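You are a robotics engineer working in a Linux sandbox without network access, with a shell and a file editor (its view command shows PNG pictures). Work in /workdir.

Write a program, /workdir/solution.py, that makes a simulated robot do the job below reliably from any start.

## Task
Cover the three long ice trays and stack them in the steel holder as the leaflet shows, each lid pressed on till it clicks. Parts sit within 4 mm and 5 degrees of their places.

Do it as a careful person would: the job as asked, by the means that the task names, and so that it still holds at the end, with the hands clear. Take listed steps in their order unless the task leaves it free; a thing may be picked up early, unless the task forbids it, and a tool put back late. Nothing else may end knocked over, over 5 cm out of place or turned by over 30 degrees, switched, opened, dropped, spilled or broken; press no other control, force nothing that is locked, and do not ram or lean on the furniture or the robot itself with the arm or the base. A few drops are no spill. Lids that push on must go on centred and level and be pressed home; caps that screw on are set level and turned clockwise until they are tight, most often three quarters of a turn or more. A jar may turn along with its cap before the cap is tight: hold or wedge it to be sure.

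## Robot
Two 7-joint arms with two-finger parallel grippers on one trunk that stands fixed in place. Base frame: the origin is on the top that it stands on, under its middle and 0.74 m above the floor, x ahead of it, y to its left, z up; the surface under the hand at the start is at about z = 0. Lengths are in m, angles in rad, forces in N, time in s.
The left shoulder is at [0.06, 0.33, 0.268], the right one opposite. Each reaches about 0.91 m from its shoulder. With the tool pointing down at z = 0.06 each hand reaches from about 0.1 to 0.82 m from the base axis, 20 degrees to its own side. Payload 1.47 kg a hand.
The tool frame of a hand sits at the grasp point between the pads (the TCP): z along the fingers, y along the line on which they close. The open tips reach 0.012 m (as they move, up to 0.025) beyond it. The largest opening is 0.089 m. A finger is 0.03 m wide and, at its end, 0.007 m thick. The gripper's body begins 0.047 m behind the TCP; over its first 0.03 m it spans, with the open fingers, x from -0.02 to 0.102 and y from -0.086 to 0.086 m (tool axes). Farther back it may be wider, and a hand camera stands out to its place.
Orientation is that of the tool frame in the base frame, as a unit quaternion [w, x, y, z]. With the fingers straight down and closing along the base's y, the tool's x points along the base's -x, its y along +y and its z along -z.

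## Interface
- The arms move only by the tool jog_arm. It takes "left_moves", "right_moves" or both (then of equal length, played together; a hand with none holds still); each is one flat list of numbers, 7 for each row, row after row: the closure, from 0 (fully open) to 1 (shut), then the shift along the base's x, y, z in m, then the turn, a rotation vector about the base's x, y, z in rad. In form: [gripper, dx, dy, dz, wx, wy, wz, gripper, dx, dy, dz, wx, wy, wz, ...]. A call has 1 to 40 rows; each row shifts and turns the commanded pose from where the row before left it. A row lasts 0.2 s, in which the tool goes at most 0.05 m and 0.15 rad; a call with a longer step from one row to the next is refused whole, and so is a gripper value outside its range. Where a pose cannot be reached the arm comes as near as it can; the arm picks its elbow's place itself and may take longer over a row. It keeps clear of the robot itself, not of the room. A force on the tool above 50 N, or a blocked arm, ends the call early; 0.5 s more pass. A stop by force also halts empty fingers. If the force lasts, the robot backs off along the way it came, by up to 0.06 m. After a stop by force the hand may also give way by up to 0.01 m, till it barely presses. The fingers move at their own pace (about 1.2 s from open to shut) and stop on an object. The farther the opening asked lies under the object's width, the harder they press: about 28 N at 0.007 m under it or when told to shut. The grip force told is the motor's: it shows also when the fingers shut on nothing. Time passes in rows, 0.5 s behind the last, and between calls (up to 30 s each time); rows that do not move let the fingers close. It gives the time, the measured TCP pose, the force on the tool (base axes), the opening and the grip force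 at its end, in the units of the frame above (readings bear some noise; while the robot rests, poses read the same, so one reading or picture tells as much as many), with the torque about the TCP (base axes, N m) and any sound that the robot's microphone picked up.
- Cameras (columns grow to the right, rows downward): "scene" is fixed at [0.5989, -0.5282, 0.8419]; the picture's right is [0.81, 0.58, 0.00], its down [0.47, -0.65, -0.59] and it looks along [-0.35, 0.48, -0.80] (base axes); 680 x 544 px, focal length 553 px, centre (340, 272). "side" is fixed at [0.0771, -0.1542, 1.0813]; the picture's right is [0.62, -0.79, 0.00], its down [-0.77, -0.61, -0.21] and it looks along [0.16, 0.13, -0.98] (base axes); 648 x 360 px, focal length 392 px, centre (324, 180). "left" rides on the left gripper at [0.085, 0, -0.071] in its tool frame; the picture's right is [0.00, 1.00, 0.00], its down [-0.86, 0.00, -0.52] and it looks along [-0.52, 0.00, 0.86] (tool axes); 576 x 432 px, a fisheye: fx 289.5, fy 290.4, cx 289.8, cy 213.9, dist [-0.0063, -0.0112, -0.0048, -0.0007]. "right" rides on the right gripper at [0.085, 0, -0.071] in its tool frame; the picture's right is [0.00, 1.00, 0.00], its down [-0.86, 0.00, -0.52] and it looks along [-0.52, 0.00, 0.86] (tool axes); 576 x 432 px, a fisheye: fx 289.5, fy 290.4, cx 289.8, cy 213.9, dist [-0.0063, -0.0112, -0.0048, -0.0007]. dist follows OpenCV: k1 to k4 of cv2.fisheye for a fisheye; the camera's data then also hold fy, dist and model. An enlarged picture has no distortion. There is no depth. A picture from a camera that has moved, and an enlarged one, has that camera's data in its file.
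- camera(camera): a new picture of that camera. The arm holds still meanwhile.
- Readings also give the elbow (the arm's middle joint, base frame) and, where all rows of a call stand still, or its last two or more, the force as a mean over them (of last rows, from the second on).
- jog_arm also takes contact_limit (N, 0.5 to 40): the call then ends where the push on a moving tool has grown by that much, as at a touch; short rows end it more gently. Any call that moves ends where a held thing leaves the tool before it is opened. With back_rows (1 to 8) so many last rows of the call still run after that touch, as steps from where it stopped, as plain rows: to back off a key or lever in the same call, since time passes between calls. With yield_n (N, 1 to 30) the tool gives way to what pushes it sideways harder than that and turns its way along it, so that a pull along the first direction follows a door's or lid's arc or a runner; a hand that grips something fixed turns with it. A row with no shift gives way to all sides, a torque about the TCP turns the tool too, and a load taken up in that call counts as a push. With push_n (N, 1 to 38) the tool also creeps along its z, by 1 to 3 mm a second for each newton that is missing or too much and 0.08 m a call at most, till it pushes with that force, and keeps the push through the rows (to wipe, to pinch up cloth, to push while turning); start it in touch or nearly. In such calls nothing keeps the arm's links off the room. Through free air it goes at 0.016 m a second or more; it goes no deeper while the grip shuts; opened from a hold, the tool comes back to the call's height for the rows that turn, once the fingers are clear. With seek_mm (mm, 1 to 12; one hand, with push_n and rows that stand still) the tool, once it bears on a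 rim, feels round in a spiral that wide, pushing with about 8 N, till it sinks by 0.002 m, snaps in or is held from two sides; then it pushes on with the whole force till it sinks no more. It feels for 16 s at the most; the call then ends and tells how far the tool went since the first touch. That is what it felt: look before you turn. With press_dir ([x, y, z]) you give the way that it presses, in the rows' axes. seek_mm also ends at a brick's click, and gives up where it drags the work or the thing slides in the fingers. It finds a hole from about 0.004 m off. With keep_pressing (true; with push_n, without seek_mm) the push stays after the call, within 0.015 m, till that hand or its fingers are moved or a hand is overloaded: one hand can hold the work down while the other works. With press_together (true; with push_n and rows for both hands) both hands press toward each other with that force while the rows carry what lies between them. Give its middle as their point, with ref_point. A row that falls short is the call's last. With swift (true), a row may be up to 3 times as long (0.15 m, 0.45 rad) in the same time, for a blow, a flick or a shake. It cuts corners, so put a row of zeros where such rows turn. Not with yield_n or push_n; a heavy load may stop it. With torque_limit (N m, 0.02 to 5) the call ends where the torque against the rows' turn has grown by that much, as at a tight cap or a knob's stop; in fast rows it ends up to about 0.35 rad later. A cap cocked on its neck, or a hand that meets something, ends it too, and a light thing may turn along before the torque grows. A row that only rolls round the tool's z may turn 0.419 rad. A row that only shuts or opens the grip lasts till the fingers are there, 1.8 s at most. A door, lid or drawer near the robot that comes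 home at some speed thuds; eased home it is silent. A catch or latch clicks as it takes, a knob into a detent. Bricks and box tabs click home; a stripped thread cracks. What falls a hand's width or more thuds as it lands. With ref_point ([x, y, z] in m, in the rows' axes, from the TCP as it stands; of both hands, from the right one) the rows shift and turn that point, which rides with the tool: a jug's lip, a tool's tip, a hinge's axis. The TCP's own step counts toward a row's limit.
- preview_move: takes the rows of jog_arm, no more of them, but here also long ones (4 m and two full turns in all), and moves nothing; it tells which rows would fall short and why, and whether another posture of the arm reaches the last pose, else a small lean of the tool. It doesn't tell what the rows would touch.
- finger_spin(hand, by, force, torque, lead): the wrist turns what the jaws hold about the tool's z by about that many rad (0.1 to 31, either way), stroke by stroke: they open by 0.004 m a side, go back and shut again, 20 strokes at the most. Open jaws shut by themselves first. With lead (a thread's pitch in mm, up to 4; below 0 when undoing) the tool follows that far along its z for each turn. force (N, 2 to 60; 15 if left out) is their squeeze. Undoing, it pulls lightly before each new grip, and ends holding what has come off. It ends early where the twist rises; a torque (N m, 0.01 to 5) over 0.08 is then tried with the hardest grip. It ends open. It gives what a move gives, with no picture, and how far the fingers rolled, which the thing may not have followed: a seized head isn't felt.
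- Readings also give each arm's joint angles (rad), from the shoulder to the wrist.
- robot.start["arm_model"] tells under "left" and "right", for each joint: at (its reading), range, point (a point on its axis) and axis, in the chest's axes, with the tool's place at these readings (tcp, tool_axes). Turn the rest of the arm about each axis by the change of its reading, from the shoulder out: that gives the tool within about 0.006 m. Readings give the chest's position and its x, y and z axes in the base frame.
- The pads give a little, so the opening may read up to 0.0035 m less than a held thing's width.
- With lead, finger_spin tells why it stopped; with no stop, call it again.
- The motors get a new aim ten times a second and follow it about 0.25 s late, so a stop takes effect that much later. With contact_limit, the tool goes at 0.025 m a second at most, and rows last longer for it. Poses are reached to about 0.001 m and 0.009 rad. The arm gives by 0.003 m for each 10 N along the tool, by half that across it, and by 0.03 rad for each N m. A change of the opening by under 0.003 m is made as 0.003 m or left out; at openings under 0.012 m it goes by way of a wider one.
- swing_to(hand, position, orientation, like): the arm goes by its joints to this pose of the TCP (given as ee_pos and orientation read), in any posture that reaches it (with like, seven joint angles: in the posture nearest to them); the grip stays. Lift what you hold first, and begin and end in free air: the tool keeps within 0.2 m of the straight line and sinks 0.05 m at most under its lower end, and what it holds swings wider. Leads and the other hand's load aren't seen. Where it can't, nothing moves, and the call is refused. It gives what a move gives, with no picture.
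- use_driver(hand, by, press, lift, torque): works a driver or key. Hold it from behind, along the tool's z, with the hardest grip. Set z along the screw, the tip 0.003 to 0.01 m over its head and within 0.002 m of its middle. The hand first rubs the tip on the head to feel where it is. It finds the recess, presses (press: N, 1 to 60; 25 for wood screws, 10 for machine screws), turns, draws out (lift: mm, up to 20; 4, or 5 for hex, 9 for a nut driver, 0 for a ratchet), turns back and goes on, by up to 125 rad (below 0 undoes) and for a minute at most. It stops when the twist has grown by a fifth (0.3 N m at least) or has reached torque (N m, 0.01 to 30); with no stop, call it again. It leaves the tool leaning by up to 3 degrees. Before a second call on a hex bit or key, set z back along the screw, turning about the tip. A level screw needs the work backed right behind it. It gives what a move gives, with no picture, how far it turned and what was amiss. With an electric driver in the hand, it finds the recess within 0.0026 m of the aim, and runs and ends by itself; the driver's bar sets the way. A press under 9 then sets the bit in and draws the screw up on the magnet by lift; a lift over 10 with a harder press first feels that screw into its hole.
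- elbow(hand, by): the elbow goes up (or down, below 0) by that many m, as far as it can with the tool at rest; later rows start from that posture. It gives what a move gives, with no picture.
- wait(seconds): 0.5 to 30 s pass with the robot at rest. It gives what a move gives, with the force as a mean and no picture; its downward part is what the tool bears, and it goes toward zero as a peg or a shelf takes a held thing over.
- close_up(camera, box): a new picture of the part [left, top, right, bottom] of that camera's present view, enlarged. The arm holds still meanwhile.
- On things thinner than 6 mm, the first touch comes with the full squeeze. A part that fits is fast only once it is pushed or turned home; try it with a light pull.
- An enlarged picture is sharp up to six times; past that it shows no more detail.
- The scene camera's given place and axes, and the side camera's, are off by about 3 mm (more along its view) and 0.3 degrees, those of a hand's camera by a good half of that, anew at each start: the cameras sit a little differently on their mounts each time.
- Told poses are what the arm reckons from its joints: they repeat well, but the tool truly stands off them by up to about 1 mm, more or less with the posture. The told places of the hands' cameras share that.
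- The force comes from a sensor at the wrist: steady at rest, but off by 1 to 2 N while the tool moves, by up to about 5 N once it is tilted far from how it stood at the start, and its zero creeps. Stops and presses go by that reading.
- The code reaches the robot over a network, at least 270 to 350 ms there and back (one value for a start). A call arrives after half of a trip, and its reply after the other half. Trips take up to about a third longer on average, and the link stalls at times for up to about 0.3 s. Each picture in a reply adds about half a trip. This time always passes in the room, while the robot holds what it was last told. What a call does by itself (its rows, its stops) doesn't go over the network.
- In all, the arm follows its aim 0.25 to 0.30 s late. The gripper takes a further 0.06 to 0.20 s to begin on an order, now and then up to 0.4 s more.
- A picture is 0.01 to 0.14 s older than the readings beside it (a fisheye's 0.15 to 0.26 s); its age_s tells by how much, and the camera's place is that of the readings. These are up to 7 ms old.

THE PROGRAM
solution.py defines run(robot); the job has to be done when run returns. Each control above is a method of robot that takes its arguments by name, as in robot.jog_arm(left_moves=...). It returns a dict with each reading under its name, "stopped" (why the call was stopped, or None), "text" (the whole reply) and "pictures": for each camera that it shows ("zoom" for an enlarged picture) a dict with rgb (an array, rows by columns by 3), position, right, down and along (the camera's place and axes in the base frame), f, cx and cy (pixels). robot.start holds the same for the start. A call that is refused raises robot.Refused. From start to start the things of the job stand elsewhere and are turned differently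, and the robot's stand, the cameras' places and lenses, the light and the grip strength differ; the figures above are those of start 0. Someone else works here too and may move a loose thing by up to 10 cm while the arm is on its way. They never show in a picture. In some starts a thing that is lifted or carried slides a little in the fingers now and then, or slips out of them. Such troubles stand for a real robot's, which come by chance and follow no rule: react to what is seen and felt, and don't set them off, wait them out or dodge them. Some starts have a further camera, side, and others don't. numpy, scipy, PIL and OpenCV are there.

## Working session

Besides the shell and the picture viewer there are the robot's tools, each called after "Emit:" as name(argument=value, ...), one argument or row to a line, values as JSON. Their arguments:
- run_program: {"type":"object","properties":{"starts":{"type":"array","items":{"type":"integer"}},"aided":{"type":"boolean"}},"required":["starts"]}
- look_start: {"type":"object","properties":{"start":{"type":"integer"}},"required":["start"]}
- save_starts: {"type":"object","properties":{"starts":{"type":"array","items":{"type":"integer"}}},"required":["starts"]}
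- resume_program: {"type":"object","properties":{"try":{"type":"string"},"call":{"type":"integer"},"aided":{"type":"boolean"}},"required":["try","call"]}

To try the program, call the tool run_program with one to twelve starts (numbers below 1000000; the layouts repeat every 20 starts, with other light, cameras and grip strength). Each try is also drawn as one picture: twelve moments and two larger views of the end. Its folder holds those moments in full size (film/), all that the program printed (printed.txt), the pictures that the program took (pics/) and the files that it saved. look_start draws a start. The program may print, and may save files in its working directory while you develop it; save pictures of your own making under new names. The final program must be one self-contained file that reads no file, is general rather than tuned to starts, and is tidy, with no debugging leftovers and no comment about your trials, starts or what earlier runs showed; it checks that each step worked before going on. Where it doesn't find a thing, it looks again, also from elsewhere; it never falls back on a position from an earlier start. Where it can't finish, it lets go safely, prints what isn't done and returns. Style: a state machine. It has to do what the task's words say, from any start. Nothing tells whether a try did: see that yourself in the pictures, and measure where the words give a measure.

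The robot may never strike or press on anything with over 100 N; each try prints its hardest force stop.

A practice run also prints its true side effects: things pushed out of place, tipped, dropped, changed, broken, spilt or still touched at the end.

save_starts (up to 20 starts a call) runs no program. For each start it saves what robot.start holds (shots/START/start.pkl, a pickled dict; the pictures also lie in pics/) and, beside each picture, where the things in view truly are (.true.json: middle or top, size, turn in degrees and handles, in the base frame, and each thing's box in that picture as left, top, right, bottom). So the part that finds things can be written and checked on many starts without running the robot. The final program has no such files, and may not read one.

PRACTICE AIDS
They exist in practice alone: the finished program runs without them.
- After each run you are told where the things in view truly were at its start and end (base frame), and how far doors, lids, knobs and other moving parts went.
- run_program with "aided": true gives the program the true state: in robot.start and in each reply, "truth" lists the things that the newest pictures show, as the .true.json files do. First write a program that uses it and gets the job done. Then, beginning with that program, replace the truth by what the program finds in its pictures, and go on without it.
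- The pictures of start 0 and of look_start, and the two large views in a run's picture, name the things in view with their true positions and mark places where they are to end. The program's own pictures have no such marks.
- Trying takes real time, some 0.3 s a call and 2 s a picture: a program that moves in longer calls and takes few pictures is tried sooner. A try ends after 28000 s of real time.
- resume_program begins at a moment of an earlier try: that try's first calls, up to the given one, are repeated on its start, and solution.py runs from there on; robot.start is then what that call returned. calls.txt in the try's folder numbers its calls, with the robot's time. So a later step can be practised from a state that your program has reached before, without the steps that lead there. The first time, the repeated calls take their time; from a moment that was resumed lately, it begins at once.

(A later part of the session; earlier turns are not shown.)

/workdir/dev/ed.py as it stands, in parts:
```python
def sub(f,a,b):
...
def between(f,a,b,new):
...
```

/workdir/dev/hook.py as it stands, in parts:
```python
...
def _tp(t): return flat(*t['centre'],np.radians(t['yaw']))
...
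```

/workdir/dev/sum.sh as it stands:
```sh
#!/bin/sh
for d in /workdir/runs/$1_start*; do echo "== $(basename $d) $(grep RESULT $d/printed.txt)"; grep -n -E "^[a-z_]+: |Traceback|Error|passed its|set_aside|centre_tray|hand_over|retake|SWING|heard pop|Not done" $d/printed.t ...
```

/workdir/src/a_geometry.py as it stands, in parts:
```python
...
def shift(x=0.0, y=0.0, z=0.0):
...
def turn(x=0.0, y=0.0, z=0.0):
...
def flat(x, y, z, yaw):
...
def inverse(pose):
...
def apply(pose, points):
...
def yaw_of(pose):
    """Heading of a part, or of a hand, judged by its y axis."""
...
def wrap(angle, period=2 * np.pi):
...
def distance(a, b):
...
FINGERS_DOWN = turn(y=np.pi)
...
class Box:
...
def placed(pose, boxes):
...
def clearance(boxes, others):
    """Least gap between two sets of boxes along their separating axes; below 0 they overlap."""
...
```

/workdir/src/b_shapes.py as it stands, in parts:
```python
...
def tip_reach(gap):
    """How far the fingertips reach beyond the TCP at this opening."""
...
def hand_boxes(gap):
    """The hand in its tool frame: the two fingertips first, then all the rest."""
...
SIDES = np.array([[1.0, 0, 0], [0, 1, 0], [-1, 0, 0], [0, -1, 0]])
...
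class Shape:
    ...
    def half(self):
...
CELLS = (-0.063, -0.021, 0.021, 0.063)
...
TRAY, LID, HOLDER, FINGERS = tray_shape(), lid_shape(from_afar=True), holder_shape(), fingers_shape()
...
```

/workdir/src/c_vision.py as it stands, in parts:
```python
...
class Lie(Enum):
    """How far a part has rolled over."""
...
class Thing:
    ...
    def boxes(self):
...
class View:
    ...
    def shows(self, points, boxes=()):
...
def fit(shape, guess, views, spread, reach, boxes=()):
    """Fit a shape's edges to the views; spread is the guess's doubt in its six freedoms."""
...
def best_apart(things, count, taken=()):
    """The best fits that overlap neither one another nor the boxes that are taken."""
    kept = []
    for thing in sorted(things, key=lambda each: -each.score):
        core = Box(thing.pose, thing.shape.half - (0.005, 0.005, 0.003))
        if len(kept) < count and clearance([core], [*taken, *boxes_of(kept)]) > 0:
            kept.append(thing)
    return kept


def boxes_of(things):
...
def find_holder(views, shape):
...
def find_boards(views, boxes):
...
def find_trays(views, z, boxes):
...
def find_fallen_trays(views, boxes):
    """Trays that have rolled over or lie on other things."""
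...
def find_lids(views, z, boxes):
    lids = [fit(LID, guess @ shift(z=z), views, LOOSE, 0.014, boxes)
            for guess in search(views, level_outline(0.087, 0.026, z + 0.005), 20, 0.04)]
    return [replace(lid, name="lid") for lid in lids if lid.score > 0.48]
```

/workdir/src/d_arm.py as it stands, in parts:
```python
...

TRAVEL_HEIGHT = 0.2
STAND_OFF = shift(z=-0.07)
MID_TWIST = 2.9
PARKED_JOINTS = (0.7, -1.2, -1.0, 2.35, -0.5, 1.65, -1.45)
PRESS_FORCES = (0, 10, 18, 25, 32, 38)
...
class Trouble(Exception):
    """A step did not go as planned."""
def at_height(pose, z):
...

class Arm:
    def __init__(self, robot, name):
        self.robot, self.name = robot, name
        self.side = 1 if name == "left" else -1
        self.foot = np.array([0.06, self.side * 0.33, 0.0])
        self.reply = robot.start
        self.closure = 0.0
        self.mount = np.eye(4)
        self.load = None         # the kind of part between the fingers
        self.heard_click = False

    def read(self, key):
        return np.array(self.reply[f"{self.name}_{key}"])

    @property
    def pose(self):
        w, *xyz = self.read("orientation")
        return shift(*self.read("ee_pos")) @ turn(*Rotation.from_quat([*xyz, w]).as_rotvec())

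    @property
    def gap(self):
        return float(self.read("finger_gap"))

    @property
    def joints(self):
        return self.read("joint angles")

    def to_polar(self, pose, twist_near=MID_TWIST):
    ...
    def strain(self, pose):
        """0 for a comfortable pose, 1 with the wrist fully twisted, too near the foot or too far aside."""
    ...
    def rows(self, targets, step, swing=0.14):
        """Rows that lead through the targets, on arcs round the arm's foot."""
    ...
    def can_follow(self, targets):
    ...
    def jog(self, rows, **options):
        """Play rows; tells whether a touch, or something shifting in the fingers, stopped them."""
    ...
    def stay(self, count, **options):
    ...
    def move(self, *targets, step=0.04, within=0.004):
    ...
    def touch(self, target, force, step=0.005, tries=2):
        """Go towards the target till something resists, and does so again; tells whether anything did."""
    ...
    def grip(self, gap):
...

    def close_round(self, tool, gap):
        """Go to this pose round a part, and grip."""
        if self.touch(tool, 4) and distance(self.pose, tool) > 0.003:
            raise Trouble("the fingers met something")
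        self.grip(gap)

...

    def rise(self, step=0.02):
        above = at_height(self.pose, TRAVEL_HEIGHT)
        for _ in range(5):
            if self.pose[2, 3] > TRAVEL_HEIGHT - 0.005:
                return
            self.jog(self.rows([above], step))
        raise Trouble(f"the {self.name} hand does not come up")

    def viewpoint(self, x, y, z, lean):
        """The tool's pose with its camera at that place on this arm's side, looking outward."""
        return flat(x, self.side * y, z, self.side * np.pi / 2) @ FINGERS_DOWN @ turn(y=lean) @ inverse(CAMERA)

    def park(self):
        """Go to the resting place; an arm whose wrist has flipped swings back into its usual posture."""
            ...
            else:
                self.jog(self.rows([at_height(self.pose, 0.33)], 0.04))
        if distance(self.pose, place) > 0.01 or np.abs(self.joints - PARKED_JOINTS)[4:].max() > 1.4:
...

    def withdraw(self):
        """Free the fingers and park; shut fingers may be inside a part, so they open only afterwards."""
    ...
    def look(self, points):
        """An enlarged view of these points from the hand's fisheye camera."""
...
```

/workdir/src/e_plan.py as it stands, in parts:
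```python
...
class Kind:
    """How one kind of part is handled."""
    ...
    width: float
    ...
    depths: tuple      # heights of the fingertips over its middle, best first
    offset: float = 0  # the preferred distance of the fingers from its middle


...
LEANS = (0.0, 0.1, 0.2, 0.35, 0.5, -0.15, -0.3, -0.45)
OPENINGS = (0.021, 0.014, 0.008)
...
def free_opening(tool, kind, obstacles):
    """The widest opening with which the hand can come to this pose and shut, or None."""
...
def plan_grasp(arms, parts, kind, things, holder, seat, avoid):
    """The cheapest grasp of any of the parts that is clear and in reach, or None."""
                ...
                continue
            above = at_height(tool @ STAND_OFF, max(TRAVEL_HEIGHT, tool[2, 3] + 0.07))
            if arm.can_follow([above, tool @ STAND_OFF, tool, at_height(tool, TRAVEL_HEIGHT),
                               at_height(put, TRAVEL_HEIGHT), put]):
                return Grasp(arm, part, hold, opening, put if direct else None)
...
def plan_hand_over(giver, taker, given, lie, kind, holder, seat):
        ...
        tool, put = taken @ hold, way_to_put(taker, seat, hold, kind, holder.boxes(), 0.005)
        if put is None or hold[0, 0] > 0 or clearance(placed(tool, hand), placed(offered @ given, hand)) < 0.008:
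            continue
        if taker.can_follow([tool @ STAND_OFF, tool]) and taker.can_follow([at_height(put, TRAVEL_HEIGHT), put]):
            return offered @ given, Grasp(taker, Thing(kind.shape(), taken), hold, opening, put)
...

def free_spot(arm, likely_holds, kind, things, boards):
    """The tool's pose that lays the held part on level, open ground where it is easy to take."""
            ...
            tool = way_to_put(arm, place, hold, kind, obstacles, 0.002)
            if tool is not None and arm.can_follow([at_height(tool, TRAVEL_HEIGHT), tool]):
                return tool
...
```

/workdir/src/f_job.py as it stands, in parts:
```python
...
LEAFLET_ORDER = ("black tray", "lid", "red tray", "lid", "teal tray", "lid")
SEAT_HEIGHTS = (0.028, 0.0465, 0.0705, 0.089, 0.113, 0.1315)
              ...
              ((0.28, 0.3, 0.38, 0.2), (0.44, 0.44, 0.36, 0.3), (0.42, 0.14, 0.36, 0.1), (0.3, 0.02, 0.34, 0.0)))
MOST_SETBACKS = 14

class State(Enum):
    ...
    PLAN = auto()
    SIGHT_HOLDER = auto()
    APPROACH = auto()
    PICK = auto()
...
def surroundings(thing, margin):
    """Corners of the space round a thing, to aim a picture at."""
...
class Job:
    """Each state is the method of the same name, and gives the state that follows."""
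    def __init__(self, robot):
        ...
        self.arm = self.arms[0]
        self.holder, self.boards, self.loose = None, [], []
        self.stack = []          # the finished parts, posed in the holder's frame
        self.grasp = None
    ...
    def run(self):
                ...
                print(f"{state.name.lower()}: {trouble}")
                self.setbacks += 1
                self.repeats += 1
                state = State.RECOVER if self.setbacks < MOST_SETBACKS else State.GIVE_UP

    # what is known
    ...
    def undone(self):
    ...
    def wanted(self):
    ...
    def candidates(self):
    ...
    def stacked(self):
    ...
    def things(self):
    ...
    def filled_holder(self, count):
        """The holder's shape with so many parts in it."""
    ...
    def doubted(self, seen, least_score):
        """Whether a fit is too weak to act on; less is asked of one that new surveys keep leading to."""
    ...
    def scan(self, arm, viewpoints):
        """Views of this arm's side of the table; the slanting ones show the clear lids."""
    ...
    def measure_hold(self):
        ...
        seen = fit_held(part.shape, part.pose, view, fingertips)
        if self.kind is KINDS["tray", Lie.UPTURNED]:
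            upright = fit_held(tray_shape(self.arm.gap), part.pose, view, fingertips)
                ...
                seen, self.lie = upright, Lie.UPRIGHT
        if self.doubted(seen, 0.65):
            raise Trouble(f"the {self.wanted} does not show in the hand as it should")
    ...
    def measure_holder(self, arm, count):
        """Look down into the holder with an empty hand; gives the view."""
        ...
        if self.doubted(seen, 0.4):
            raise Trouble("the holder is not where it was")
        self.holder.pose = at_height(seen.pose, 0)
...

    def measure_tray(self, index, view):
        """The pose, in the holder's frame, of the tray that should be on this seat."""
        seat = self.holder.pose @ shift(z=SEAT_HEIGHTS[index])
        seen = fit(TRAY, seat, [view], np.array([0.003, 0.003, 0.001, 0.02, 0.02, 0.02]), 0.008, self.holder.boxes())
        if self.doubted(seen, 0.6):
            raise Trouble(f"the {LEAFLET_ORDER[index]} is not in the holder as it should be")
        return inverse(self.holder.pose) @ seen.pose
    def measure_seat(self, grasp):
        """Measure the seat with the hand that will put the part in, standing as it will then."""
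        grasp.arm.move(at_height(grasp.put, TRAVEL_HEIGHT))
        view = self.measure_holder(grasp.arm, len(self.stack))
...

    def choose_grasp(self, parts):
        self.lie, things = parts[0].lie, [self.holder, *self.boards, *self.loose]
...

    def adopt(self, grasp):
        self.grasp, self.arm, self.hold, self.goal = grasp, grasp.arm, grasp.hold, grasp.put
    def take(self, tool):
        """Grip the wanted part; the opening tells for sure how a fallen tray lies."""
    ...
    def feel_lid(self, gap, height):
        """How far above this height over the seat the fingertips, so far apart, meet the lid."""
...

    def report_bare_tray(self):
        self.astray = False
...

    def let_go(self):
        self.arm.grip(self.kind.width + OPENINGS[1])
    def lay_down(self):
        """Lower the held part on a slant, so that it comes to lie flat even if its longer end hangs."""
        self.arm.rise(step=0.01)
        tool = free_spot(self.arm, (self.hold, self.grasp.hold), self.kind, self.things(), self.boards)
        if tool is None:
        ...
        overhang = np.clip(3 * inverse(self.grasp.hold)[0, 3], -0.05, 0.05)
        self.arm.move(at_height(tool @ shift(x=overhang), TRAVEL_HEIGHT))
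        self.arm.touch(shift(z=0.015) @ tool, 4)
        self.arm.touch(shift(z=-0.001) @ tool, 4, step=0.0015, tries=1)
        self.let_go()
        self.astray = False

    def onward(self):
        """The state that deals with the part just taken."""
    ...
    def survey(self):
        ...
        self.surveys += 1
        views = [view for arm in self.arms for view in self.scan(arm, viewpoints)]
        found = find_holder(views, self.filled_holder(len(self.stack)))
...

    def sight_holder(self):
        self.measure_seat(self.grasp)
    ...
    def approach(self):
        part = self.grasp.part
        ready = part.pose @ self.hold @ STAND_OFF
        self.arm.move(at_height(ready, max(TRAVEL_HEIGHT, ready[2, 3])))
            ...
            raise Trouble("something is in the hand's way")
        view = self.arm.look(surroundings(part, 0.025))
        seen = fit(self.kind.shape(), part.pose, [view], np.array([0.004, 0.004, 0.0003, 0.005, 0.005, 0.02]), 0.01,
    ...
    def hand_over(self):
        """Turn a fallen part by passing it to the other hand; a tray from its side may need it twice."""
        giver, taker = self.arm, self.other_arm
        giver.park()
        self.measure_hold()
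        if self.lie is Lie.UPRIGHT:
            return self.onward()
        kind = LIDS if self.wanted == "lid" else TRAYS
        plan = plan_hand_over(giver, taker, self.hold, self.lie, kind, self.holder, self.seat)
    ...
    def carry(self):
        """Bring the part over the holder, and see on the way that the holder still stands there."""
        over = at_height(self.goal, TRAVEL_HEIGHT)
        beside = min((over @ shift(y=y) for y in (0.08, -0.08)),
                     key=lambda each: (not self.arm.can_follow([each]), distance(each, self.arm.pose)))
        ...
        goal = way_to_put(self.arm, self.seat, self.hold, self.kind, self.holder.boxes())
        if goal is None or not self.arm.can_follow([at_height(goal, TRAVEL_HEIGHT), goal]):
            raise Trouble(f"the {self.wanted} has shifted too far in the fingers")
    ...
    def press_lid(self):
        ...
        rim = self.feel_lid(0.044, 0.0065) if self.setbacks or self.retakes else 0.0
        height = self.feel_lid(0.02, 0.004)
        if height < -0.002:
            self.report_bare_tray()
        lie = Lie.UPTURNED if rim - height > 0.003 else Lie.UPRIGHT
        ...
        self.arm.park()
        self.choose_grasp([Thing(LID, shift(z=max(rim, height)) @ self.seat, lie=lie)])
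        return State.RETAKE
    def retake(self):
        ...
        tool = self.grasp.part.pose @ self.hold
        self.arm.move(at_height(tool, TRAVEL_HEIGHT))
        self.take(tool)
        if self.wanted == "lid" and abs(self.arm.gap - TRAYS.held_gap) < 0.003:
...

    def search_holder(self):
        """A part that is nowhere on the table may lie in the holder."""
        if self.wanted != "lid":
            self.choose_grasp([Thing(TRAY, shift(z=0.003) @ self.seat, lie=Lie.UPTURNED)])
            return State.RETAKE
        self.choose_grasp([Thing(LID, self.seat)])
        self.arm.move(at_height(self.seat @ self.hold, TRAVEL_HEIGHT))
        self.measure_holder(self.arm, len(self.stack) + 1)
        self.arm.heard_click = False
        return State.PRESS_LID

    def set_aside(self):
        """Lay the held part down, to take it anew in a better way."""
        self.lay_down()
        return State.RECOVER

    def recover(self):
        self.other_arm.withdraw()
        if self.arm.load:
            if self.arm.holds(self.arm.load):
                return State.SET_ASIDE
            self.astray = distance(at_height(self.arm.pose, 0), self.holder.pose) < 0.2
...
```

```bash
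cd /workdir && cp -r src src_v5 && cd dev && cat > e1.py <<'E'
from ed import *
C,D,E,F='c_vision.py','d_arm.py','e_plan.py','f_job.py'
sub(C,"thing.shape.half - (0.005, 0.005, 0.003))","thing.shape.half - (0.005, 0.005, 0.006))")
sub(C,'''    return [replace(lid, name="lid") for lid in lids if lid.score > 0.48]
''','''    return [replace(lid, name="lid") for lid in lids if lid.score > 0.38]


def find_perched(shape, views, holder, seat_height):
    """A part that lies on top of the holder, or with one end up there and the other inside."""
    top = 0.1315 + shape.half[2]
    views = [view for view in views if view.shows(apply(holder.pose, [(x, 0, top) for x in CELLS])).any()]
    fits, spread = [], np.array([0.006, 0.005, 0.004, 0.1, 0.05, 0.05])
    for y, yaw, end in itertools.product((-0.012, 0, 0.012), (-0.12, 0, 0.12), (-1, 0, 1)):
        sunk = abs(end) * (top - seat_height) / 2
        guess = holder.pose @ flat(0.015 * end, y, top - sunk, yaw) @ turn(y=-end * sunk / shape.half[0])
        fits.append(fit(shape, guess, views, spread, 0.016, holder.boxes()))
    return [part for part in best_apart(fits, 1) if part.score > 0.5 and part.pose[2, 3] > seat_height + 0.004]
''')
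sub(D,'''    def viewpoint(self''','''    def lift_clear(self):
        """Go so high that a part which has tipped in the fingers still clears the holder."""
        self.rise(step=0.01)
        self.jog(self.rows([at_height(self.pose, max(self.pose[2, 3], CLEAR_HEIGHT))], 0.03))

    def viewpoint(self''')
sub(D,"TRAVEL_HEIGHT = 0.2\n","TRAVEL_HEIGHT = 0.2\nCLEAR_HEIGHT = 0.31\nPROBE_GAP = 0.02\n")
sub(D,'''                self.jog(self.rows([at_height(self.pose, 0.33)], 0.04))''','''                self.lift_clear()''')
sub(D,'''    def close_round(self''','''    def come_near(self, tool):
        """Come down to stand off from this pose."""
        ready = tool @ STAND_OFF
        self.move(above(ready))
        if self.touch(ready, 6):
            raise Trouble("something is in the hand's way")

    def close_round(self''')
sub(D,'''class Arm:''','''def above(pose):
    return at_height(pose, max(pose[2, 3], TRAVEL_HEIGHT))


class Arm:''')
between(D,"    def rise(","    def lift_clear",'''    def rise(self, step=0.02):
        target = above(self.pose)
        for _ in range(5):
            if self.pose[2, 3] > TRAVEL_HEIGHT - 0.005:
                return
            self.jog(self.rows([target], step))
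        raise Trouble(f"the {self.name} hand does not come up")

''')
between(E,"    offset: float = 0","LEANS =",'''    offset: float      # the preferred distance of the fingers from its middle
    scores: tuple      # the least scores of a fit to act on: lying, and in the hand


LIDS = Kind(lid_shape, 0.053, 0.038, 0.0385, 0.0, (-0.011, -0.009, -0.007, -0.005, -0.003, -0.001), 0.0, (0.43, 0.65))
TRAYS = Kind(tray_shape, 0.048, 0.0, 0.046, 0.2, (-0.012, -0.005), 0.0, (0.7, 0.65))
UPTURNED_TRAYS = Kind(upturned_tray_shape, 0.048, 0.0, 0.046, 0.0, (-0.012, -0.005), 0.021, (0.3, 0.4))
KINDS = {
    ("lid", Lie.UPRIGHT): LIDS,
    ("lid", Lie.UPTURNED): replace(LIDS, offset=0.021),
    ("tray", Lie.UPRIGHT): TRAYS,
    ("tray", Lie.UPTURNED): UPTURNED_TRAYS,
    ("tray", Lie.ON_SIDE): Kind(side_tray_shape, 0.04, 0.0, 0.038, 0.0, (-0.012, -0.005, 0.005), 0.021, (0.3, 0.4)),
}
OFFSETS = (0.0, 0.014, -0.014, 0.021, -0.021, 0.03, -0.03, 0.045, -0.045, 0.06, -0.06)
''')
sub(E,'''            above = at_height(tool @ STAND_OFF, max(TRAVEL_HEIGHT, tool[2, 3] + 0.07))
            if arm.can_follow([above, tool @ STAND_OFF, tool, at_height(tool, TRAVEL_HEIGHT),
                               at_height(put, TRAVEL_HEIGHT), put]):''','''            if arm.can_follow([above(tool @ STAND_OFF), tool @ STAND_OFF, tool, above(tool), above(put), put]):''')
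sub(E,"placed(offered @ given, hand)) < 0.008","placed(offered @ given, hand)) < 0.006")
sub(E,"taker.can_follow([at_height(put, TRAVEL_HEIGHT), put])","taker.can_follow([above(put), put])")
sub(E,"arm.can_follow([at_height(tool, TRAVEL_HEIGHT), tool])","arm.can_follow([above(tool), tool])")
sub(E,'''def free_spot(''','''def plan_slide(arms, part, kind, things):
    """An arm, its pose on top of a hemmed-in part, and the shift that brings the part into the open; or None."""
    obstacles = boxes_of(thing for thing in things if thing is not part)
    top = flat(*part.pose[:3, 3], yaw_of(part.pose)) @ shift(z=part.shape.half[2])
    hold = FINGERS_DOWN @ shift(z=0.006 - tip_reach(kind.held_gap))
    for length, way in itertools.product((0.03, 0.06, 0.09), SIDES[[1, 3, 0, 2]]):
        slide = top[:3, :3] @ way * length
        passed = [Box(shift(*share * slide) @ part.pose, part.shape.half - 0.006) for share in (0.3, 0.6, 1)]
        opening = free_opening(shift(*slide) @ top @ hold, kind, obstacles)
        if clearance(passed, obstacles) < -0.002 or opening != kind.width + OPENINGS[0]:
            continue
        for lean, arm, quarter in itertools.product(LEANS, arms, range(4)):
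            tool = top @ turn(z=quarter * np.pi / 2) @ FINGERS_DOWN @ turn(y=lean) @ shift(z=-tip_reach(PROBE_GAP))
            path = [above(tool @ STAND_OFF), tool @ STAND_OFF, tool, shift(*slide) @ tool]
            hand = [box for pose in path for box in placed(shift(z=0.008) @ pose, hand_boxes(PROBE_GAP))]
            if arm.strain(tool) < 1 and clearance(hand, obstacles) > 0.004 and arm.can_follow(path):
                return arm, tool, shift(*slide)
    return None


def free_spot(''')
sub(F,"    SIGHT_HOLDER = auto()\n","    SLIDE = auto()\n    SIGHT_HOLDER = auto()\n")
sub(F,"        self.holder, self.boards, self.loose = None, [], []\n","        self.views, self.holder, self.boards, self.loose = [], None, [], []\n")
sub(F,'''        if self.kind is KINDS["tray", Lie.UPTURNED]:''','''        if self.kind is UPTURNED_TRAYS:''')
sub(F,"self.doubted(seen, 0.65)","self.doubted(seen, self.kind.scores[1])")
sub(F,"grasp.arm.move(at_height(grasp.put, TRAVEL_HEIGHT))","grasp.arm.move(above(grasp.put))")
between(F,"    def choose_grasp(","    def adopt",'''    def choose_grasp(self, parts, things):
        """Get ready to take one of the parts from among the things; tells whether there is a way."""
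        self.lie = parts[0].lie
        grasp = plan_grasp(self.arms, parts, self.kind, things, self.holder, self.seat, self.failed_grasps)
        if grasp:
            grasp.arm.grip(grasp.opening)
            self.adopt(grasp)
        return grasp is not None

    def choose_grasp_on_seat(self, height=0.0, lie=Lie.UPRIGHT):
        part = Thing(self.shape, shift(z=height) @ self.seat, lie=lie)
        if not self.choose_grasp([part], [self.holder, *self.loose]):
            raise Trouble("there is no way into the holder")

''')
sub(F,'''    @property
    def kind(self):''','''    @property
    def shape(self):
        return LID if self.wanted == "lid" else TRAY

    @property
    def kind(self):''')
sub(F,'''        self.arm.rise(step=0.01)
        tool = free_spot''','''        self.arm.lift_clear()
        tool = free_spot''')
sub(F,'''        self.arm.move(at_height(tool @ shift(x=overhang), TRAVEL_HEIGHT))
        self.arm.touch(shift(z=0.015) @ tool, 4)''','''        start = above(tool @ shift(x=overhang))
        self.arm.jog(self.arm.rows([at_height(start, CLEAR_HEIGHT)], 0.04))
        self.arm.move(start)
        self.arm.touch(shift(z=0.015) @ tool, 10)''')
between(F,"        views = [view for arm in self.arms for view in self.scan","    def sight_holder",'''        self.views = views = [view for arm in self.arms for view in self.scan(arm, viewpoints)]
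        found = find_holder(views, self.filled_holder(len(self.stack)))
        if not found or found[0].score < 0.4:
            raise Trouble("the holder is not to be seen")
        self.holder = Thing(HOLDER, at_height(found[0].pose, 0))
        solid = boxes_of([self.holder, *self.stacked()])
        full_holder = placed(self.holder.pose, self.filled_holder(len(LEAFLET_ORDER)).boxes)
        self.loose = best_apart(find_trays(views, 0.026, solid), len(self.undone) // 2, full_holder)
        if self.shape is TRAY and not self.candidates():
            taken = full_holder + boxes_of(self.loose)
            fallen = find_fallen_trays(views, taken)
            self.loose += best_apart([tray for tray in fallen if tray.name == self.wanted], 1, taken)
        solid += boxes_of(self.loose)
        self.boards = [board for board in find_boards(views, solid) if board.score > 0.5]
        lids = find_lids(views, 0.018, solid)
        self.loose += (best_apart([lid for lid in lids if lid.score > 0.48], self.undone.count("lid"), solid)
                       or best_apart(lids, min(self.repeats, 1), solid + boxes_of(self.boards)))
        unsure = self.shape is LID or not self.candidates()
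        return State.SEARCH_HOLDER if unsure and self.astray else State.PLAN

    def plan(self):
        if not self.candidates():
            raise Trouble(f"no {self.wanted} is to be seen")
        if not self.choose_grasp(self.candidates(), self.things()):
            return State.SLIDE
        return State.APPROACH if self.goal is None else State.SIGHT_HOLDER

    def slide(self):
        """Draw a part that the fingers cannot get round into the open, under the fingertips."""
        plan = plan_slide(self.arms, self.candidates()[0], self.kind, self.things())
        if plan is None:
            raise Trouble(f"there is no way to take the {self.wanted}")
        self.arm, tool, slide = plan
        self.arm.grip(PROBE_GAP)
        self.arm.come_near(tool)
        if self.arm.touch(shift(z=-0.014) @ tool, 3, step=0.003):
            self.arm.jog(self.arm.rows([slide @ self.arm.pose], 0.005), push_n=5, press_dir=[0, 0, -1])
        raise Trouble(f"the {self.wanted} had to be drawn into the open")

''')
between(F,"        ready = part.pose @ self.hold @ STAND_OFF","        view = self.arm.look(surroundings(part, 0.025))",'''        self.arm.come_near(part.pose @ self.hold)
''')
sub(F,'''                   self.holder.boxes())
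        if self.doubted(seen, 0.7 if self.kind is TRAYS else 0.43):''','''                   boxes_of([self.holder, *self.stacked()]))
        if self.doubted(seen, self.kind.scores[0]):''')
sub(F,"over = at_height(self.goal, TRAVEL_HEIGHT)","over = above(self.goal)")
sub(F,"for y in (0.08, -0.08)","for y in (0.12, -0.12)")
sub(F,"self.arm.can_follow([at_height(goal, TRAVEL_HEIGHT), goal])","self.arm.can_follow([above(goal), goal])")
sub(F,"self.feel_lid(0.02, 0.004)\n        if height < -0.002:","self.feel_lid(PROBE_GAP, 0.004)\n        if height < -0.002 and rim < 0.003:")
sub(F,"self.choose_grasp([Thing(LID, shift(z=max(rim, height)) @ self.seat, lie=lie)])","self.choose_grasp_on_seat(max(rim, height), lie)")
sub(F,'''        self.arm.move(at_height(tool, TRAVEL_HEIGHT))
        self.take(tool)''','''        self.arm.move(at_height(tool, max(TRAVEL_HEIGHT, tool[2, 3] + 0.04)))
        self.failed_grasps.append(tool)
        self.take(tool)''')
sub(F,'''        self.arm.rise(step=0.01)
        return self.onward()''','''        self.arm.lift_clear()
        self.failed_grasps.pop()
        return self.onward()''')
between(F,"    def search_holder(","    def set_aside",'''    def search_holder(self):
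        """A part that is nowhere on the table may lie on top of the holder, or in it."""
        perched = find_perched(self.shape, self.views, self.holder, self.seat[2, 3])
        if perched and (self.choose_grasp(perched, self.things()) or self.choose_grasp(perched, [self.holder])):
            return State.RETAKE
        self.choose_grasp_on_seat()
        self.arm.move(above(self.seat @ self.hold))
        view = self.measure_holder(self.arm, len(self.stack) + 1)
        self.arm.heard_click = False
        if self.shape is LID:
            return State.PRESS_LID
        if not self.doubted(self.fit_seated_tray(len(self.stack), view), 0.6):
            return State.CHECK_TRAY
        self.choose_grasp_on_seat(0.003, Lie.UPTURNED)
        return State.RETAKE

''')
between(F,"    def measure_tray(","        if self.doubted(seen, 0.6):\n            raise Trouble(f\"the {LEAFLET",'''    def fit_seated_tray(self, index, view):
        seat = self.holder.pose @ shift(z=SEAT_HEIGHTS[index])
        return fit(TRAY, seat, [view], np.array([0.003, 0.003, 0.001, 0.02, 0.02, 0.02]), 0.008, self.holder.boxes())

    def measure_tray(self, index, view):
        """The pose, in the holder's frame, of the tray that should be on this seat."""
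        seen = self.fit_seated_tray(index, view)
''')
sub(F,'''        giver, taker = self.arm, self.other_arm
        giver.park()''','''        giver, taker = self.arm, self.other_arm
        giver.lift_clear()
        giver.park()''')
E
python3 e1.py && cd .. && sed -i 's/self.wanted == "lid" else TRAY$/self.wanted == "lid" else TRAY/' src/f_job.py && grep -n '"lid"' src/f_job.py && ./build.sh dev/hook.py dev/inject.py
```

```text
5:LEAFLET_ORDER = ("black tray", "lid", "red tray", "lid", "teal tray", "lid")
83:        return LID if self.wanted == "lid" else TRAY
97:        share = 1 if self.wanted == "lid" else 0.5
111:        parts = [Box(shift(z=z), (LID if name == "lid" else TRAY).half + (0, 0.003, 0))
179:        if self.wanted == "lid":
204:        if self.wanted != "lid" and self.lie is not Lie.UPRIGHT:
286:        self.loose += (best_apart([lid for lid in lids if lid.score > 0.48], self.undone.count("lid"), solid)
343:        kind = LIDS if self.wanted == "lid" else TRAYS
399:        return State.PRESS_LID if self.wanted == "lid" else State.CHECK_TRAY
442:        if self.wanted == "lid" and abs(self.arm.gap - TRAYS.held_gap) < 0.003:
```

```bash
cd /workdir/dev && cat > e2.py <<'E'
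from ed import *
C,D,E,F='c_vision.py','d_arm.py','e_plan.py','f_job.py'
sub(F,'''                self.setbacks += 1
                self.repeats += 1
                state = State.RECOVER if self.setbacks < MOST_SETBACKS else State.GIVE_UP
''','''                self.repeats += 1
                state = State.RECOVER
''')
sub(F,"MOST_SETBACKS = 14","MOST_SETBACKS = 20")
sub(F,'''    def recover(self):
''','''    def recover(self):
        self.setbacks += 1
        if self.setbacks > MOST_SETBACKS:
            return State.GIVE_UP
''')
between(F,"    def report_bare_tray","    def let_go",'''    def leave_bare_tray(self):
        """No lid is on the tray after all; gives the state that fetches one."""
        self.astray = False
        self.arm.withdraw()
        return State.PLAN

''')
sub(F,'''            self.let_go()
            self.report_bare_tray()''','''            return self.leave_bare_tray()''')
sub(F,"            self.report_bare_tray()","            return self.leave_bare_tray()")
sub(F,'''        if not self.candidates():
            raise Trouble(f"no''','''        if not self.candidates():
            self.astray = self.repeats > 1
            raise Trouble(f"no''')
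sub(F,'share = 1 if self.wanted == "lid"','share = 1 if self.shape is LID')
sub(F,'        if self.wanted == "lid":','        if self.shape is LID:')
sub(F,'if self.wanted != "lid" and','if self.shape is TRAY and')
sub(F,'LIDS if self.wanted == "lid"','LIDS if self.shape is LID')
sub(F,'PRESS_LID if self.wanted == "lid"','PRESS_LID if self.shape is LID')
sub(F,'if self.wanted == "lid" and abs','if self.shape is LID and abs')
E
python3 e2.py; cat > inject2.py <<'E'


# ---- dev: drop parts half over the holder
class Inj: rng=None; todo=None
_carry=Job.carry
def _c2(s):
    r=_carry(s)
    if Inj.rng is None:
        Inj.rng=np.random.default_rng(int(s.robot.start['pictures']['left']['rgb'].sum())+SEED); Inj.todo=set(Inj.rng.choice([1,2,3,3,4,5,5],3))
    if len(s.stack) not in Inj.todo: return r
    Inj.todo.discard(len(s.stack)); a=s.arm; y=Inj.rng.uniform(*YS)
    to=min((shift(*a.pose[:3,1]*y*k)@a.pose for k in(1,-1)),key=lambda p:distance(p,s.grasp.part.pose))
    a.move(to); k=a.load; a.grip(0.062); a.load=k; s.robot.wait(seconds=1.0); T=s.robot.camera(camera='scene').get('truth') or []
    H=[_tp(t) for t in T if 'holder' in t['name']]
    print('inject:',s.wanted,'%.3f'%y,[((apply(inverse(H[0]),t['centre'])*1000+(0,0,65)).round().tolist(),round(np.degrees(wrap(np.radians(t['yaw'])-yaw_of(H[0]),np.pi))),t['tilt']) for t in T if 'long' in t['name'] and s.wanted[:3] in t['name'] and distance(_tp(t),H[0])<.2 and not(t['tilt']==0 and abs(t['centre'][2]-np.array((1,)+SEAT_HEIGHTS[:len(s.stack)])).min()<.002)])
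    a.stay(1)
Job.carry=_c2
MOST_SETBACKS=8; SEED=0; YS=(0.005,0.08)
E
cd .. && sed -i 's/hand_over|retake/hand_over|retake|slide/' dev/sum.sh && ./build.sh dev/hook.py dev/inject2.py
```

```text
(no output)
```

Emit:
run_program(
  starts=[40,41,42,43,44,45,48,49],
  aided=true,
)

```text
start 40: the program ran to its end; ended at 1120 s after 717 calls; force stops 0; side effects: none; picture: runs/029_start40/film.png
truly, at the start (base frame, m): steel freezer holder middle [0.349, 0.049, 0.065], turned 84.0 degrees; long black ice tray middle [0.333, 0.313, 0.028], turned -94.0 degrees; long red ice tray middle [0.415, 0.307, 0.028], turned -94.0 degrees; long teal ice tray middle [0.25, 0.318, 0.028], turned -94.0 degrees; long milky lid middle [0.224, -0.212, 0.015], turned 92.0 degrees; long milky lid middle [0.353, -0.271, 0.022], turned -79.0 degrees; long milky lid middle [0.435, -0.256, 0.022], turned -79.0 degrees; ice tray leaflet middle [0.62, 0.007, 0.133], turned -89.0 degrees; blue lid board middle [0.353, -0.271, 0.008], turned -79.0 degrees; blue tray board middle [0.333, 0.313, 0.006], turned -94.0 degrees
truly, at the end (base frame, m): steel freezer holder middle [0.349, 0.049, 0.065], turned 84.0 degrees; long black ice tray middle [0.349, 0.048, 0.028], turned -96.0 degrees; long red ice tray middle [0.432, 0.117, 0.03], turned -111.0 degrees; long teal ice tray middle [0.25, 0.318, 0.028], turned -94.0 degrees; long milky lid middle [0.224, -0.212, 0.015], turned 92.0 degrees; long milky lid middle [0.349, 0.048, 0.047], turned -96.0 degrees; long milky lid middle [0.498, 0.064, 0.007], turned -90.0 degrees; blue tray board middle [0.332, 0.313, 0.006], turned -94.0 degrees; blue lid board middle [0.353, -0.271, 0.008], turned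 -79.0 degrees

start 41: the program ran to its end; ended at 1113 s after 679 calls; force stops 0; side effects: stack red was dropped, not set down; stack teal was dropped, not set down; picture: runs/029_start41/film.png
truly, at the start (base frame, m): steel freezer holder middle [0.323, 0.095, 0.065], turned -95.0 degrees; long black ice tray middle [0.264, 0.381, 0.028], turned -97.0 degrees; long red ice tray middle [0.346, 0.371, 0.028], turned -97.0 degrees; long teal ice tray middle [0.181, 0.39, 0.028], turned -97.0 degrees; long milky lid middle [0.175, -0.121, 0.014], turned 54.0 degrees; long milky lid middle [0.294, -0.21, 0.022], turned -98.0 degrees; long milky lid middle [0.376, -0.221, 0.022], turned -98.0 degrees; blue lid board middle [0.294, -0.21, 0.008], turned -98.0 degrees; ice tray leaflet middle [0.565, 0.105, 0.133], turned -89.0 degrees; blue tray board middle [0.264, 0.381, 0.006], turned -97.0 degrees
truly, at the end (base frame, m): steel freezer holder middle [0.324, 0.096, 0.065], turned -95.0 degrees; long black ice tray middle [0.324, 0.096, 0.028], turned -95.0 degrees; long red ice tray middle [0.324, 0.095, 0.071], turned 85.0 degrees; long teal ice tray middle [0.324, 0.095, 0.113], turned 85.0 degrees; long milky lid middle [0.324, 0.095, 0.132], turned 85.0 degrees; long milky lid middle [0.324, 0.095, 0.089], turned -95.0 degrees; long milky lid middle [0.324, 0.096, 0.047], turned -95.0 degrees; blue tray board middle [0.264, 0.381, 0.006], turned -97.0 degrees; blue lid board middle [0.296, -0.212, 0.008], turned -98.0 degrees

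start 42: the program ran to its end; ended at 1180 s after 771 calls; force stops 0; side effects: none; picture: runs/029_start42/film.png
truly, at the start (base frame, m): steel freezer holder middle [0.377, -0.014, 0.065], turned 38.0 degrees; long black ice tray middle [0.365, 0.247, 0.028], turned -95.0 degrees; long red ice tray middle [0.447, 0.24, 0.028], turned -95.0 degrees; long teal ice tray middle [0.282, 0.254, 0.028], turned -95.0 degrees; long milky lid middle [0.231, -0.253, 0.02], turned -60.0 degrees; long milky lid middle [0.347, -0.331, 0.02], turned 95.0 degrees; long milky lid middle [0.445, -0.222, 0.019], turned 104.0 degrees; blue lid board middle [0.338, -0.294, 0.008], turned -88.0 degrees; blue tray board middle [0.365, 0.247, 0.006], turned -95.0 degrees; ice tray leaflet middle [0.615, -0.02, 0.133], turned -90.0 degrees
truly, at the end (base frame, m): steel freezer holder middle [0.312, -0.007, 0.065], turned 37.0 degrees; long black ice tray middle [0.312, -0.007, 0.028], turned -143.0 degrees; long red ice tray middle [0.312, -0.006, 0.071], turned -143.0 degrees; long teal ice tray middle [0.312, -0.006, 0.113], turned 37.0 degrees; long milky lid middle [0.312, -0.006, 0.132], turned -144.0 degrees; long milky lid middle [0.312, -0.007, 0.047], turned -143.0 degrees; long milky lid middle [0.312, -0.006, 0.089], turned -143.0 degrees; blue lid board middle [0.338, -0.294, 0.008], turned -88.0 degrees; blue tray board middle [0.365, 0.247, 0.006], turned -95.0 degrees

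start 43: the program ran to its end; ended at 1330 s after 860 calls; force stops 0; side effects: none; picture: runs/029_start43/film.png
truly, at the start (base frame, m): steel freezer holder middle [0.327, 0.034, 0.065], turned -41.0 degrees; long black ice tray middle [0.307, 0.314, 0.028], turned -103.0 degrees; long red ice tray middle [0.388, 0.295, 0.028], turned -103.0 degrees; long teal ice tray middle [0.227, 0.333, 0.028], turned -103.0 degrees; long milky lid middle [0.228, -0.231, 0.019], turned 117.0 degrees; long milky lid middle [0.357, -0.247, 0.022], turned -87.0 degrees; long milky lid middle [0.446, -0.179, 0.019], turned 87.0 degrees; blue tray board middle [0.307, 0.314, 0.006], turned -103.0 degrees; ice tray leaflet middle [0.609, 0.023, 0.133], turned -92.0 degrees; blue lid board middle [0.357, -0.247, 0.008], turned -87.0 degrees
truly, at the end (base frame, m): steel freezer holder middle [0.327, 0.034, 0.065], turned -41.0 degrees; long black ice tray middle [0.328, 0.034, 0.028], turned -41.0 degrees; long red ice tray middle [0.328, 0.035, 0.071], turned -41.0 degrees; long teal ice tray middle [0.328, 0.034, 0.113], turned -41.0 degrees; long milky lid middle [0.328, 0.035, 0.089], turned 139.0 degrees; long milky lid middle [0.328, 0.034, 0.047], turned -40.0 degrees; long milky lid middle [0.23, -0.054, 0.007], turned 141.0 degrees; blue tray board middle [0.308, 0.314, 0.006], turned -103.0 degrees; blue lid board middle [0.351, -0.247, 0.008], turned -86.0 degrees

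start 44: the program ran to its end; ended at 1469 s after 929 calls; force stops 0; side effects: none; picture: runs/029_start44/film.png
truly, at the start (base frame, m): steel freezer holder middle [0.308, -0.026, 0.065], turned 168.0 degrees; long black ice tray middle [0.333, 0.236, 0.028], turned -101.0 degrees; long red ice tray middle [0.415, 0.221, 0.028], turned -101.0 degrees; long teal ice tray middle [0.252, 0.252, 0.028], turned -101.0 degrees; long milky lid middle [0.227, -0.259, 0.019], turned -111.0 degrees; long milky lid middle [0.34, -0.318, 0.022], turned -88.0 degrees; long milky lid middle [0.423, -0.314, 0.022], turned -88.0 degrees; ice tray leaflet middle [0.614, -0.097, 0.133], turned -93.0 degrees; blue tray board middle [0.333, 0.236, 0.006], turned -101.0 degrees; blue lid board middle [0.34, -0.318, 0.008], turned -88.0 degrees
truly, at the end (base frame, m): steel freezer holder middle [0.308, -0.026, 0.065], turned 168.0 degrees; long black ice tray middle [0.308, -0.026, 0.028], turned -12.0 degrees; long red ice tray middle [0.308, -0.026, 0.071], turned -12.0 degrees; long teal ice tray middle [0.309, -0.027, 0.113], turned -12.0 degrees; long milky lid middle [0.308, -0.026, 0.089], turned 168.0 degrees; long milky lid middle [0.308, -0.026, 0.047], turned 168.0 degrees; long milky lid middle [0.321, -0.102, 0.011], turned 157.0 degrees; blue lid board middle [0.34, -0.318, 0.008], turned -88.0 degrees; blue tray board middle [0.333, 0.236, 0.006], turned -101.0 degrees

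start 45: the program ran to its end; ended at 998 s after 662 calls; force stops 0; side effects: none; picture: runs/029_start45/film.png
truly, at the start (base frame, m): steel freezer holder middle [0.278, 0.051, 0.065], turned 111.0 degrees; long black ice tray middle [0.348, 0.339, 0.028], turned -76.0 degrees; long red ice tray middle [0.428, 0.359, 0.028], turned -76.0 degrees; long teal ice tray middle [0.267, 0.319, 0.028], turned -76.0 degrees; long milky lid middle [0.217, -0.254, 0.017], turned 26.0 degrees; long milky lid middle [0.351, -0.255, 0.022], turned -101.0 degrees; long milky lid middle [0.433, -0.271, 0.022], turned -101.0 degrees; blue lid board middle [0.351, -0.255, 0.008], turned -101.0 degrees; ice tray leaflet middle [0.623, 0.03, 0.133], turned -90.0 degrees; blue tray board middle [0.348, 0.339, 0.006], turned -76.0 degrees
truly, at the end (base frame, m): steel freezer holder middle [0.278, 0.051, 0.065], turned 111.0 degrees; long black ice tray middle [0.278, 0.051, 0.028], turned -70.0 degrees; long red ice tray middle [0.279, 0.051, 0.071], turned -70.0 degrees; long teal ice tray middle [0.279, 0.053, 0.113], turned -70.0 degrees; long milky lid middle [0.279, 0.053, 0.132], turned -70.0 degrees; long milky lid middle [0.279, 0.051, 0.089], turned -70.0 degrees; long milky lid middle [0.278, 0.051, 0.047], turned -70.0 degrees; blue tray board middle [0.348, 0.339, 0.006], turned -76.0 degrees; blue lid board middle [0.351, -0.255, 0.008], turned -101.0 degrees

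start 48: the program ran to its end; ended at 1303 s after 869 calls; force stops 0; side effects: none; picture: runs/029_start48/film.png
truly, at the start (base frame, m): steel freezer holder middle [0.353, -0.082, 0.065], turned 30.0 degrees; long black ice tray middle [0.329, 0.246, 0.028], turned -103.0 degrees; long red ice tray middle [0.41, 0.228, 0.028], turned -103.0 degrees; long teal ice tray middle [0.248, 0.264, 0.028], turned -103.0 degrees; long milky lid middle [0.246, -0.318, 0.022], turned -107.0 degrees; long milky lid middle [0.325, -0.342, 0.022], turned -107.0 degrees; long milky lid middle [0.405, -0.366, 0.022], turned -107.0 degrees; ice tray leaflet middle [0.61, -0.124, 0.133], turned -92.0 degrees; blue tray board middle [0.329, 0.246, 0.006], turned -103.0 degrees
truly, at the end (base frame, m): steel freezer holder middle [0.354, -0.082, 0.065], turned 30.0 degrees; long black ice tray middle [0.354, -0.082, 0.028], turned -150.0 degrees; long red ice tray middle [0.354, -0.082, 0.071], turned -150.0 degrees; long teal ice tray middle [0.354, -0.083, 0.113], turned -150.0 degrees; long milky lid middle [0.354, -0.082, 0.089], turned -150.0 degrees; long milky lid middle [0.354, -0.082, 0.047], turned -150.0 degrees; long milky lid middle [0.413, -0.191, 0.013], turned -148.0 degrees; blue lid board middle [0.325, -0.345, 0.008], turned -107.0 degrees; blue tray board middle [0.329, 0.246, 0.006], turned -103.0 degrees

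start 49: the program ran to its end; ended at 989 s after 723 calls; force stops 0; side effects: none; picture: runs/029_start49/film.png
truly, at the start (base frame, m): steel freezer holder middle [0.36, 0.051, 0.065], turned 174.0 degrees; long black ice tray middle [0.314, 0.273, 0.028], turned -90.0 degrees; long red ice tray middle [0.397, 0.272, 0.028], turned -90.0 degrees; long teal ice tray middle [0.231, 0.273, 0.028], turned -90.0 degrees; long milky lid middle [0.266, -0.31, 0.019], turned -92.0 degrees; long milky lid middle [0.375, -0.199, 0.017], turned 84.0 degrees; long milky lid middle [0.456, -0.323, 0.022], turned -92.0 degrees; blue lid board middle [0.373, -0.32, 0.008], turned -92.0 degrees; blue tray board middle [0.314, 0.273, 0.006], turned -90.0 degrees; ice tray leaflet middle [0.624, -0.048, 0.133], turned -90.0 degrees
truly, at the end (base frame, m):
```

```bash
cd /workdir && dev/sum.sh 029 24 | sed 's/ is not where it was/ NWIW/g; s/is to be seen/ITBS/g; s/had to be drawn into the open/DRAWN/g'; grep FINAL runs/029_start49/printed.txt
```

```text
== 029_start40 RESULT 2 setbacks 9 cpu 248
46:inject: lid 0.070 [([-2.0, -91.0, 7.0], 12, 0)]|47:carry: SLIP|76:pick: the fingers met something|122:inject: red tray 0.057 [([76.0, -75.0, 30.0], -15, 135)]|123:carry: SLIP|138:390] retake 2|139:retake: the fingers missed the red tray|154:456] retake 2|155:retake: the fingers missed the red tray|169:518] retake 2|170:retake: the fingers missed the red tray|185:584] retake 2|186:retake: the red tray does not go onto its seat|200:642] retake 2|201:retake: the fingers missed the red tray|216:708] retake 2|217:retake: the fingers missed the red tray|221:Not done: red tray, lid, teal tray, lid|
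== 029_start41 RESULT 6 setbacks 4 cpu 128
67:inject: red tray 0.052 [([0.0, 123.0, 24.0], 7, 90)]|68:carry: SLIP|90:pick: the fingers met something|112:293] hand_over 2|121:316] hand_over 2|194:inject: teal tray 0.072 [([12.0, -102.0, 20.0], 7, 180)]|195:carry: SLIP|213:502] hand_over 4|262:inject: lid 0.008 [([-5.0, -10.0, 139.0], -2, 4)]|263:carry: SLIP|274:634] retake 5|
== 029_start42 RESULT 6 setbacks 5 cpu 118
21:sight_holder: the holder NWIW|107:inject: lid 0.080 [([3.0, -136.0, 12.0], -6, 5)]|108:carry: SLIP|180:inject: teal tray 0.040 [([-27.0, 160.0, 24.0], -43, 90)]|181:carry: SLIP|199:478] hand_over 4|205:501] hand_over 4|250:approach: the lid NWIW|303:carry: SLIP|
== 029_start43 RESULT 5 setbacks 9 cpu 174
45:inject: lid 0.005 [([0.0, -4.0, 96.0], 4, 34)]|46:carry: SLIP|61:175] retake 1|88:insert: SLIP|123:inject: red tray 0.072 [([-2.0, 187.0, 31.0], -9, 87)]|124:carry: SLIP|144:365] hand_over 2|148:hand_over: the other hand missed the red tray|151:386] set_aside 2|172:464] hand_over 2|178:487] hand_over 2|234:inject: lid 0.046 [([-14.0, -75.0, 7.0], 1, 180)]|235:carry: SLIP|261:approach: the lid NWIW|341:787] slide 5|345:slide: the lid DRAWN|362:approach: the lid NWIW|366:Not done: lid|
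== 029_start44 RESULT 5 setbacks 9 cpu 200
46:inject: lid 0.075 [([-4.0, 101.0, 7.0], 2, 180)]|47:carry: SLIP|91:235] retake 1|92:240] hand_over 1|143:inject: lid 0.039 [([-8.0, 76.0, 7.0], 1, 180)]|144:carry: SLIP|204:528] slide 5|208:slide: the lid DRAWN|229:inject: lid 0.042 [([-2.0, 75.0, 11.0], -10, 6)]|230:carry: SLIP|249:693] slide 5|250:slide: there is no way to take the lid|267:pick: the fingers met something|280:810] slide 5|281:slide: there is no way to take the lid|293:860] slide 5|294:slide: there is no way to take the lid|309:pick: SLIP|313:Not done: lid|
== 029_start45 RESULT 6 setbacks 4 cpu 95
86:inject: lid 0.008 [([-0.0, 0.0, 90.0], 0, 0)]|87:carry: SLIP|100:262] retake 3|101:retake: SLIP|151:inject: lid 0.052 [([5.0, 72.0, 7.0], -1, 180)]|152:carry: SLIP|170:480] slide 5|174:slide: the lid DRAWN|207:595] retake 5|208:600] hand_over 5|
== 029_start48 RESULT 5 setbacks 9 cpu 186
28:carry: SLIP|94:inject: red tray 0.044 []|95:carry: SLIP|115:310] hand_over 2|121:333] hand_over 2|171:inject: lid 0.064 [([1.0, -79.0, 7.0], 0, 0)]|172:carry: SLIP|232:plan: no lid ITBS|244:619] slide 5|245:slide: there is no way to take the lid|257:669] slide 5|258:slide: there is no way to take the lid|270:723] slide 5|271:slide: there is no way to take the lid|283:773] slide 5|287:slide: the lid DRAWN|311:inject: lid 0.074 [([-3.0, -124.0, 13.0], 2, 175)]|312:carry: SLIP|316:Not done: lid|
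== 029_start49 RESULT 4 setbacks 9 cpu 162
84:inject: lid 0.050 []|85:carry: SLIP|138:inject: teal tray 0.059 []|139:carry: SLIP|152:408] slide 4|153:slide: there is no way to take the teal tray|166:458] slide 4|167:slide: there is no way to take the teal tray|179:512] slide 4|180:slide: there is no way to take the teal tray|193:562] slide 4|194:slide: there is no way to take the teal tray|206:616] slide 4|207:slide: there is no way to take the teal tray|220:666] slide 4|221:slide: there is no way to take the teal tray|233:720] slide 4|234:slide: there is no way to take the teal tray|237:Not done: teal tray, lid|
FINAL []
```

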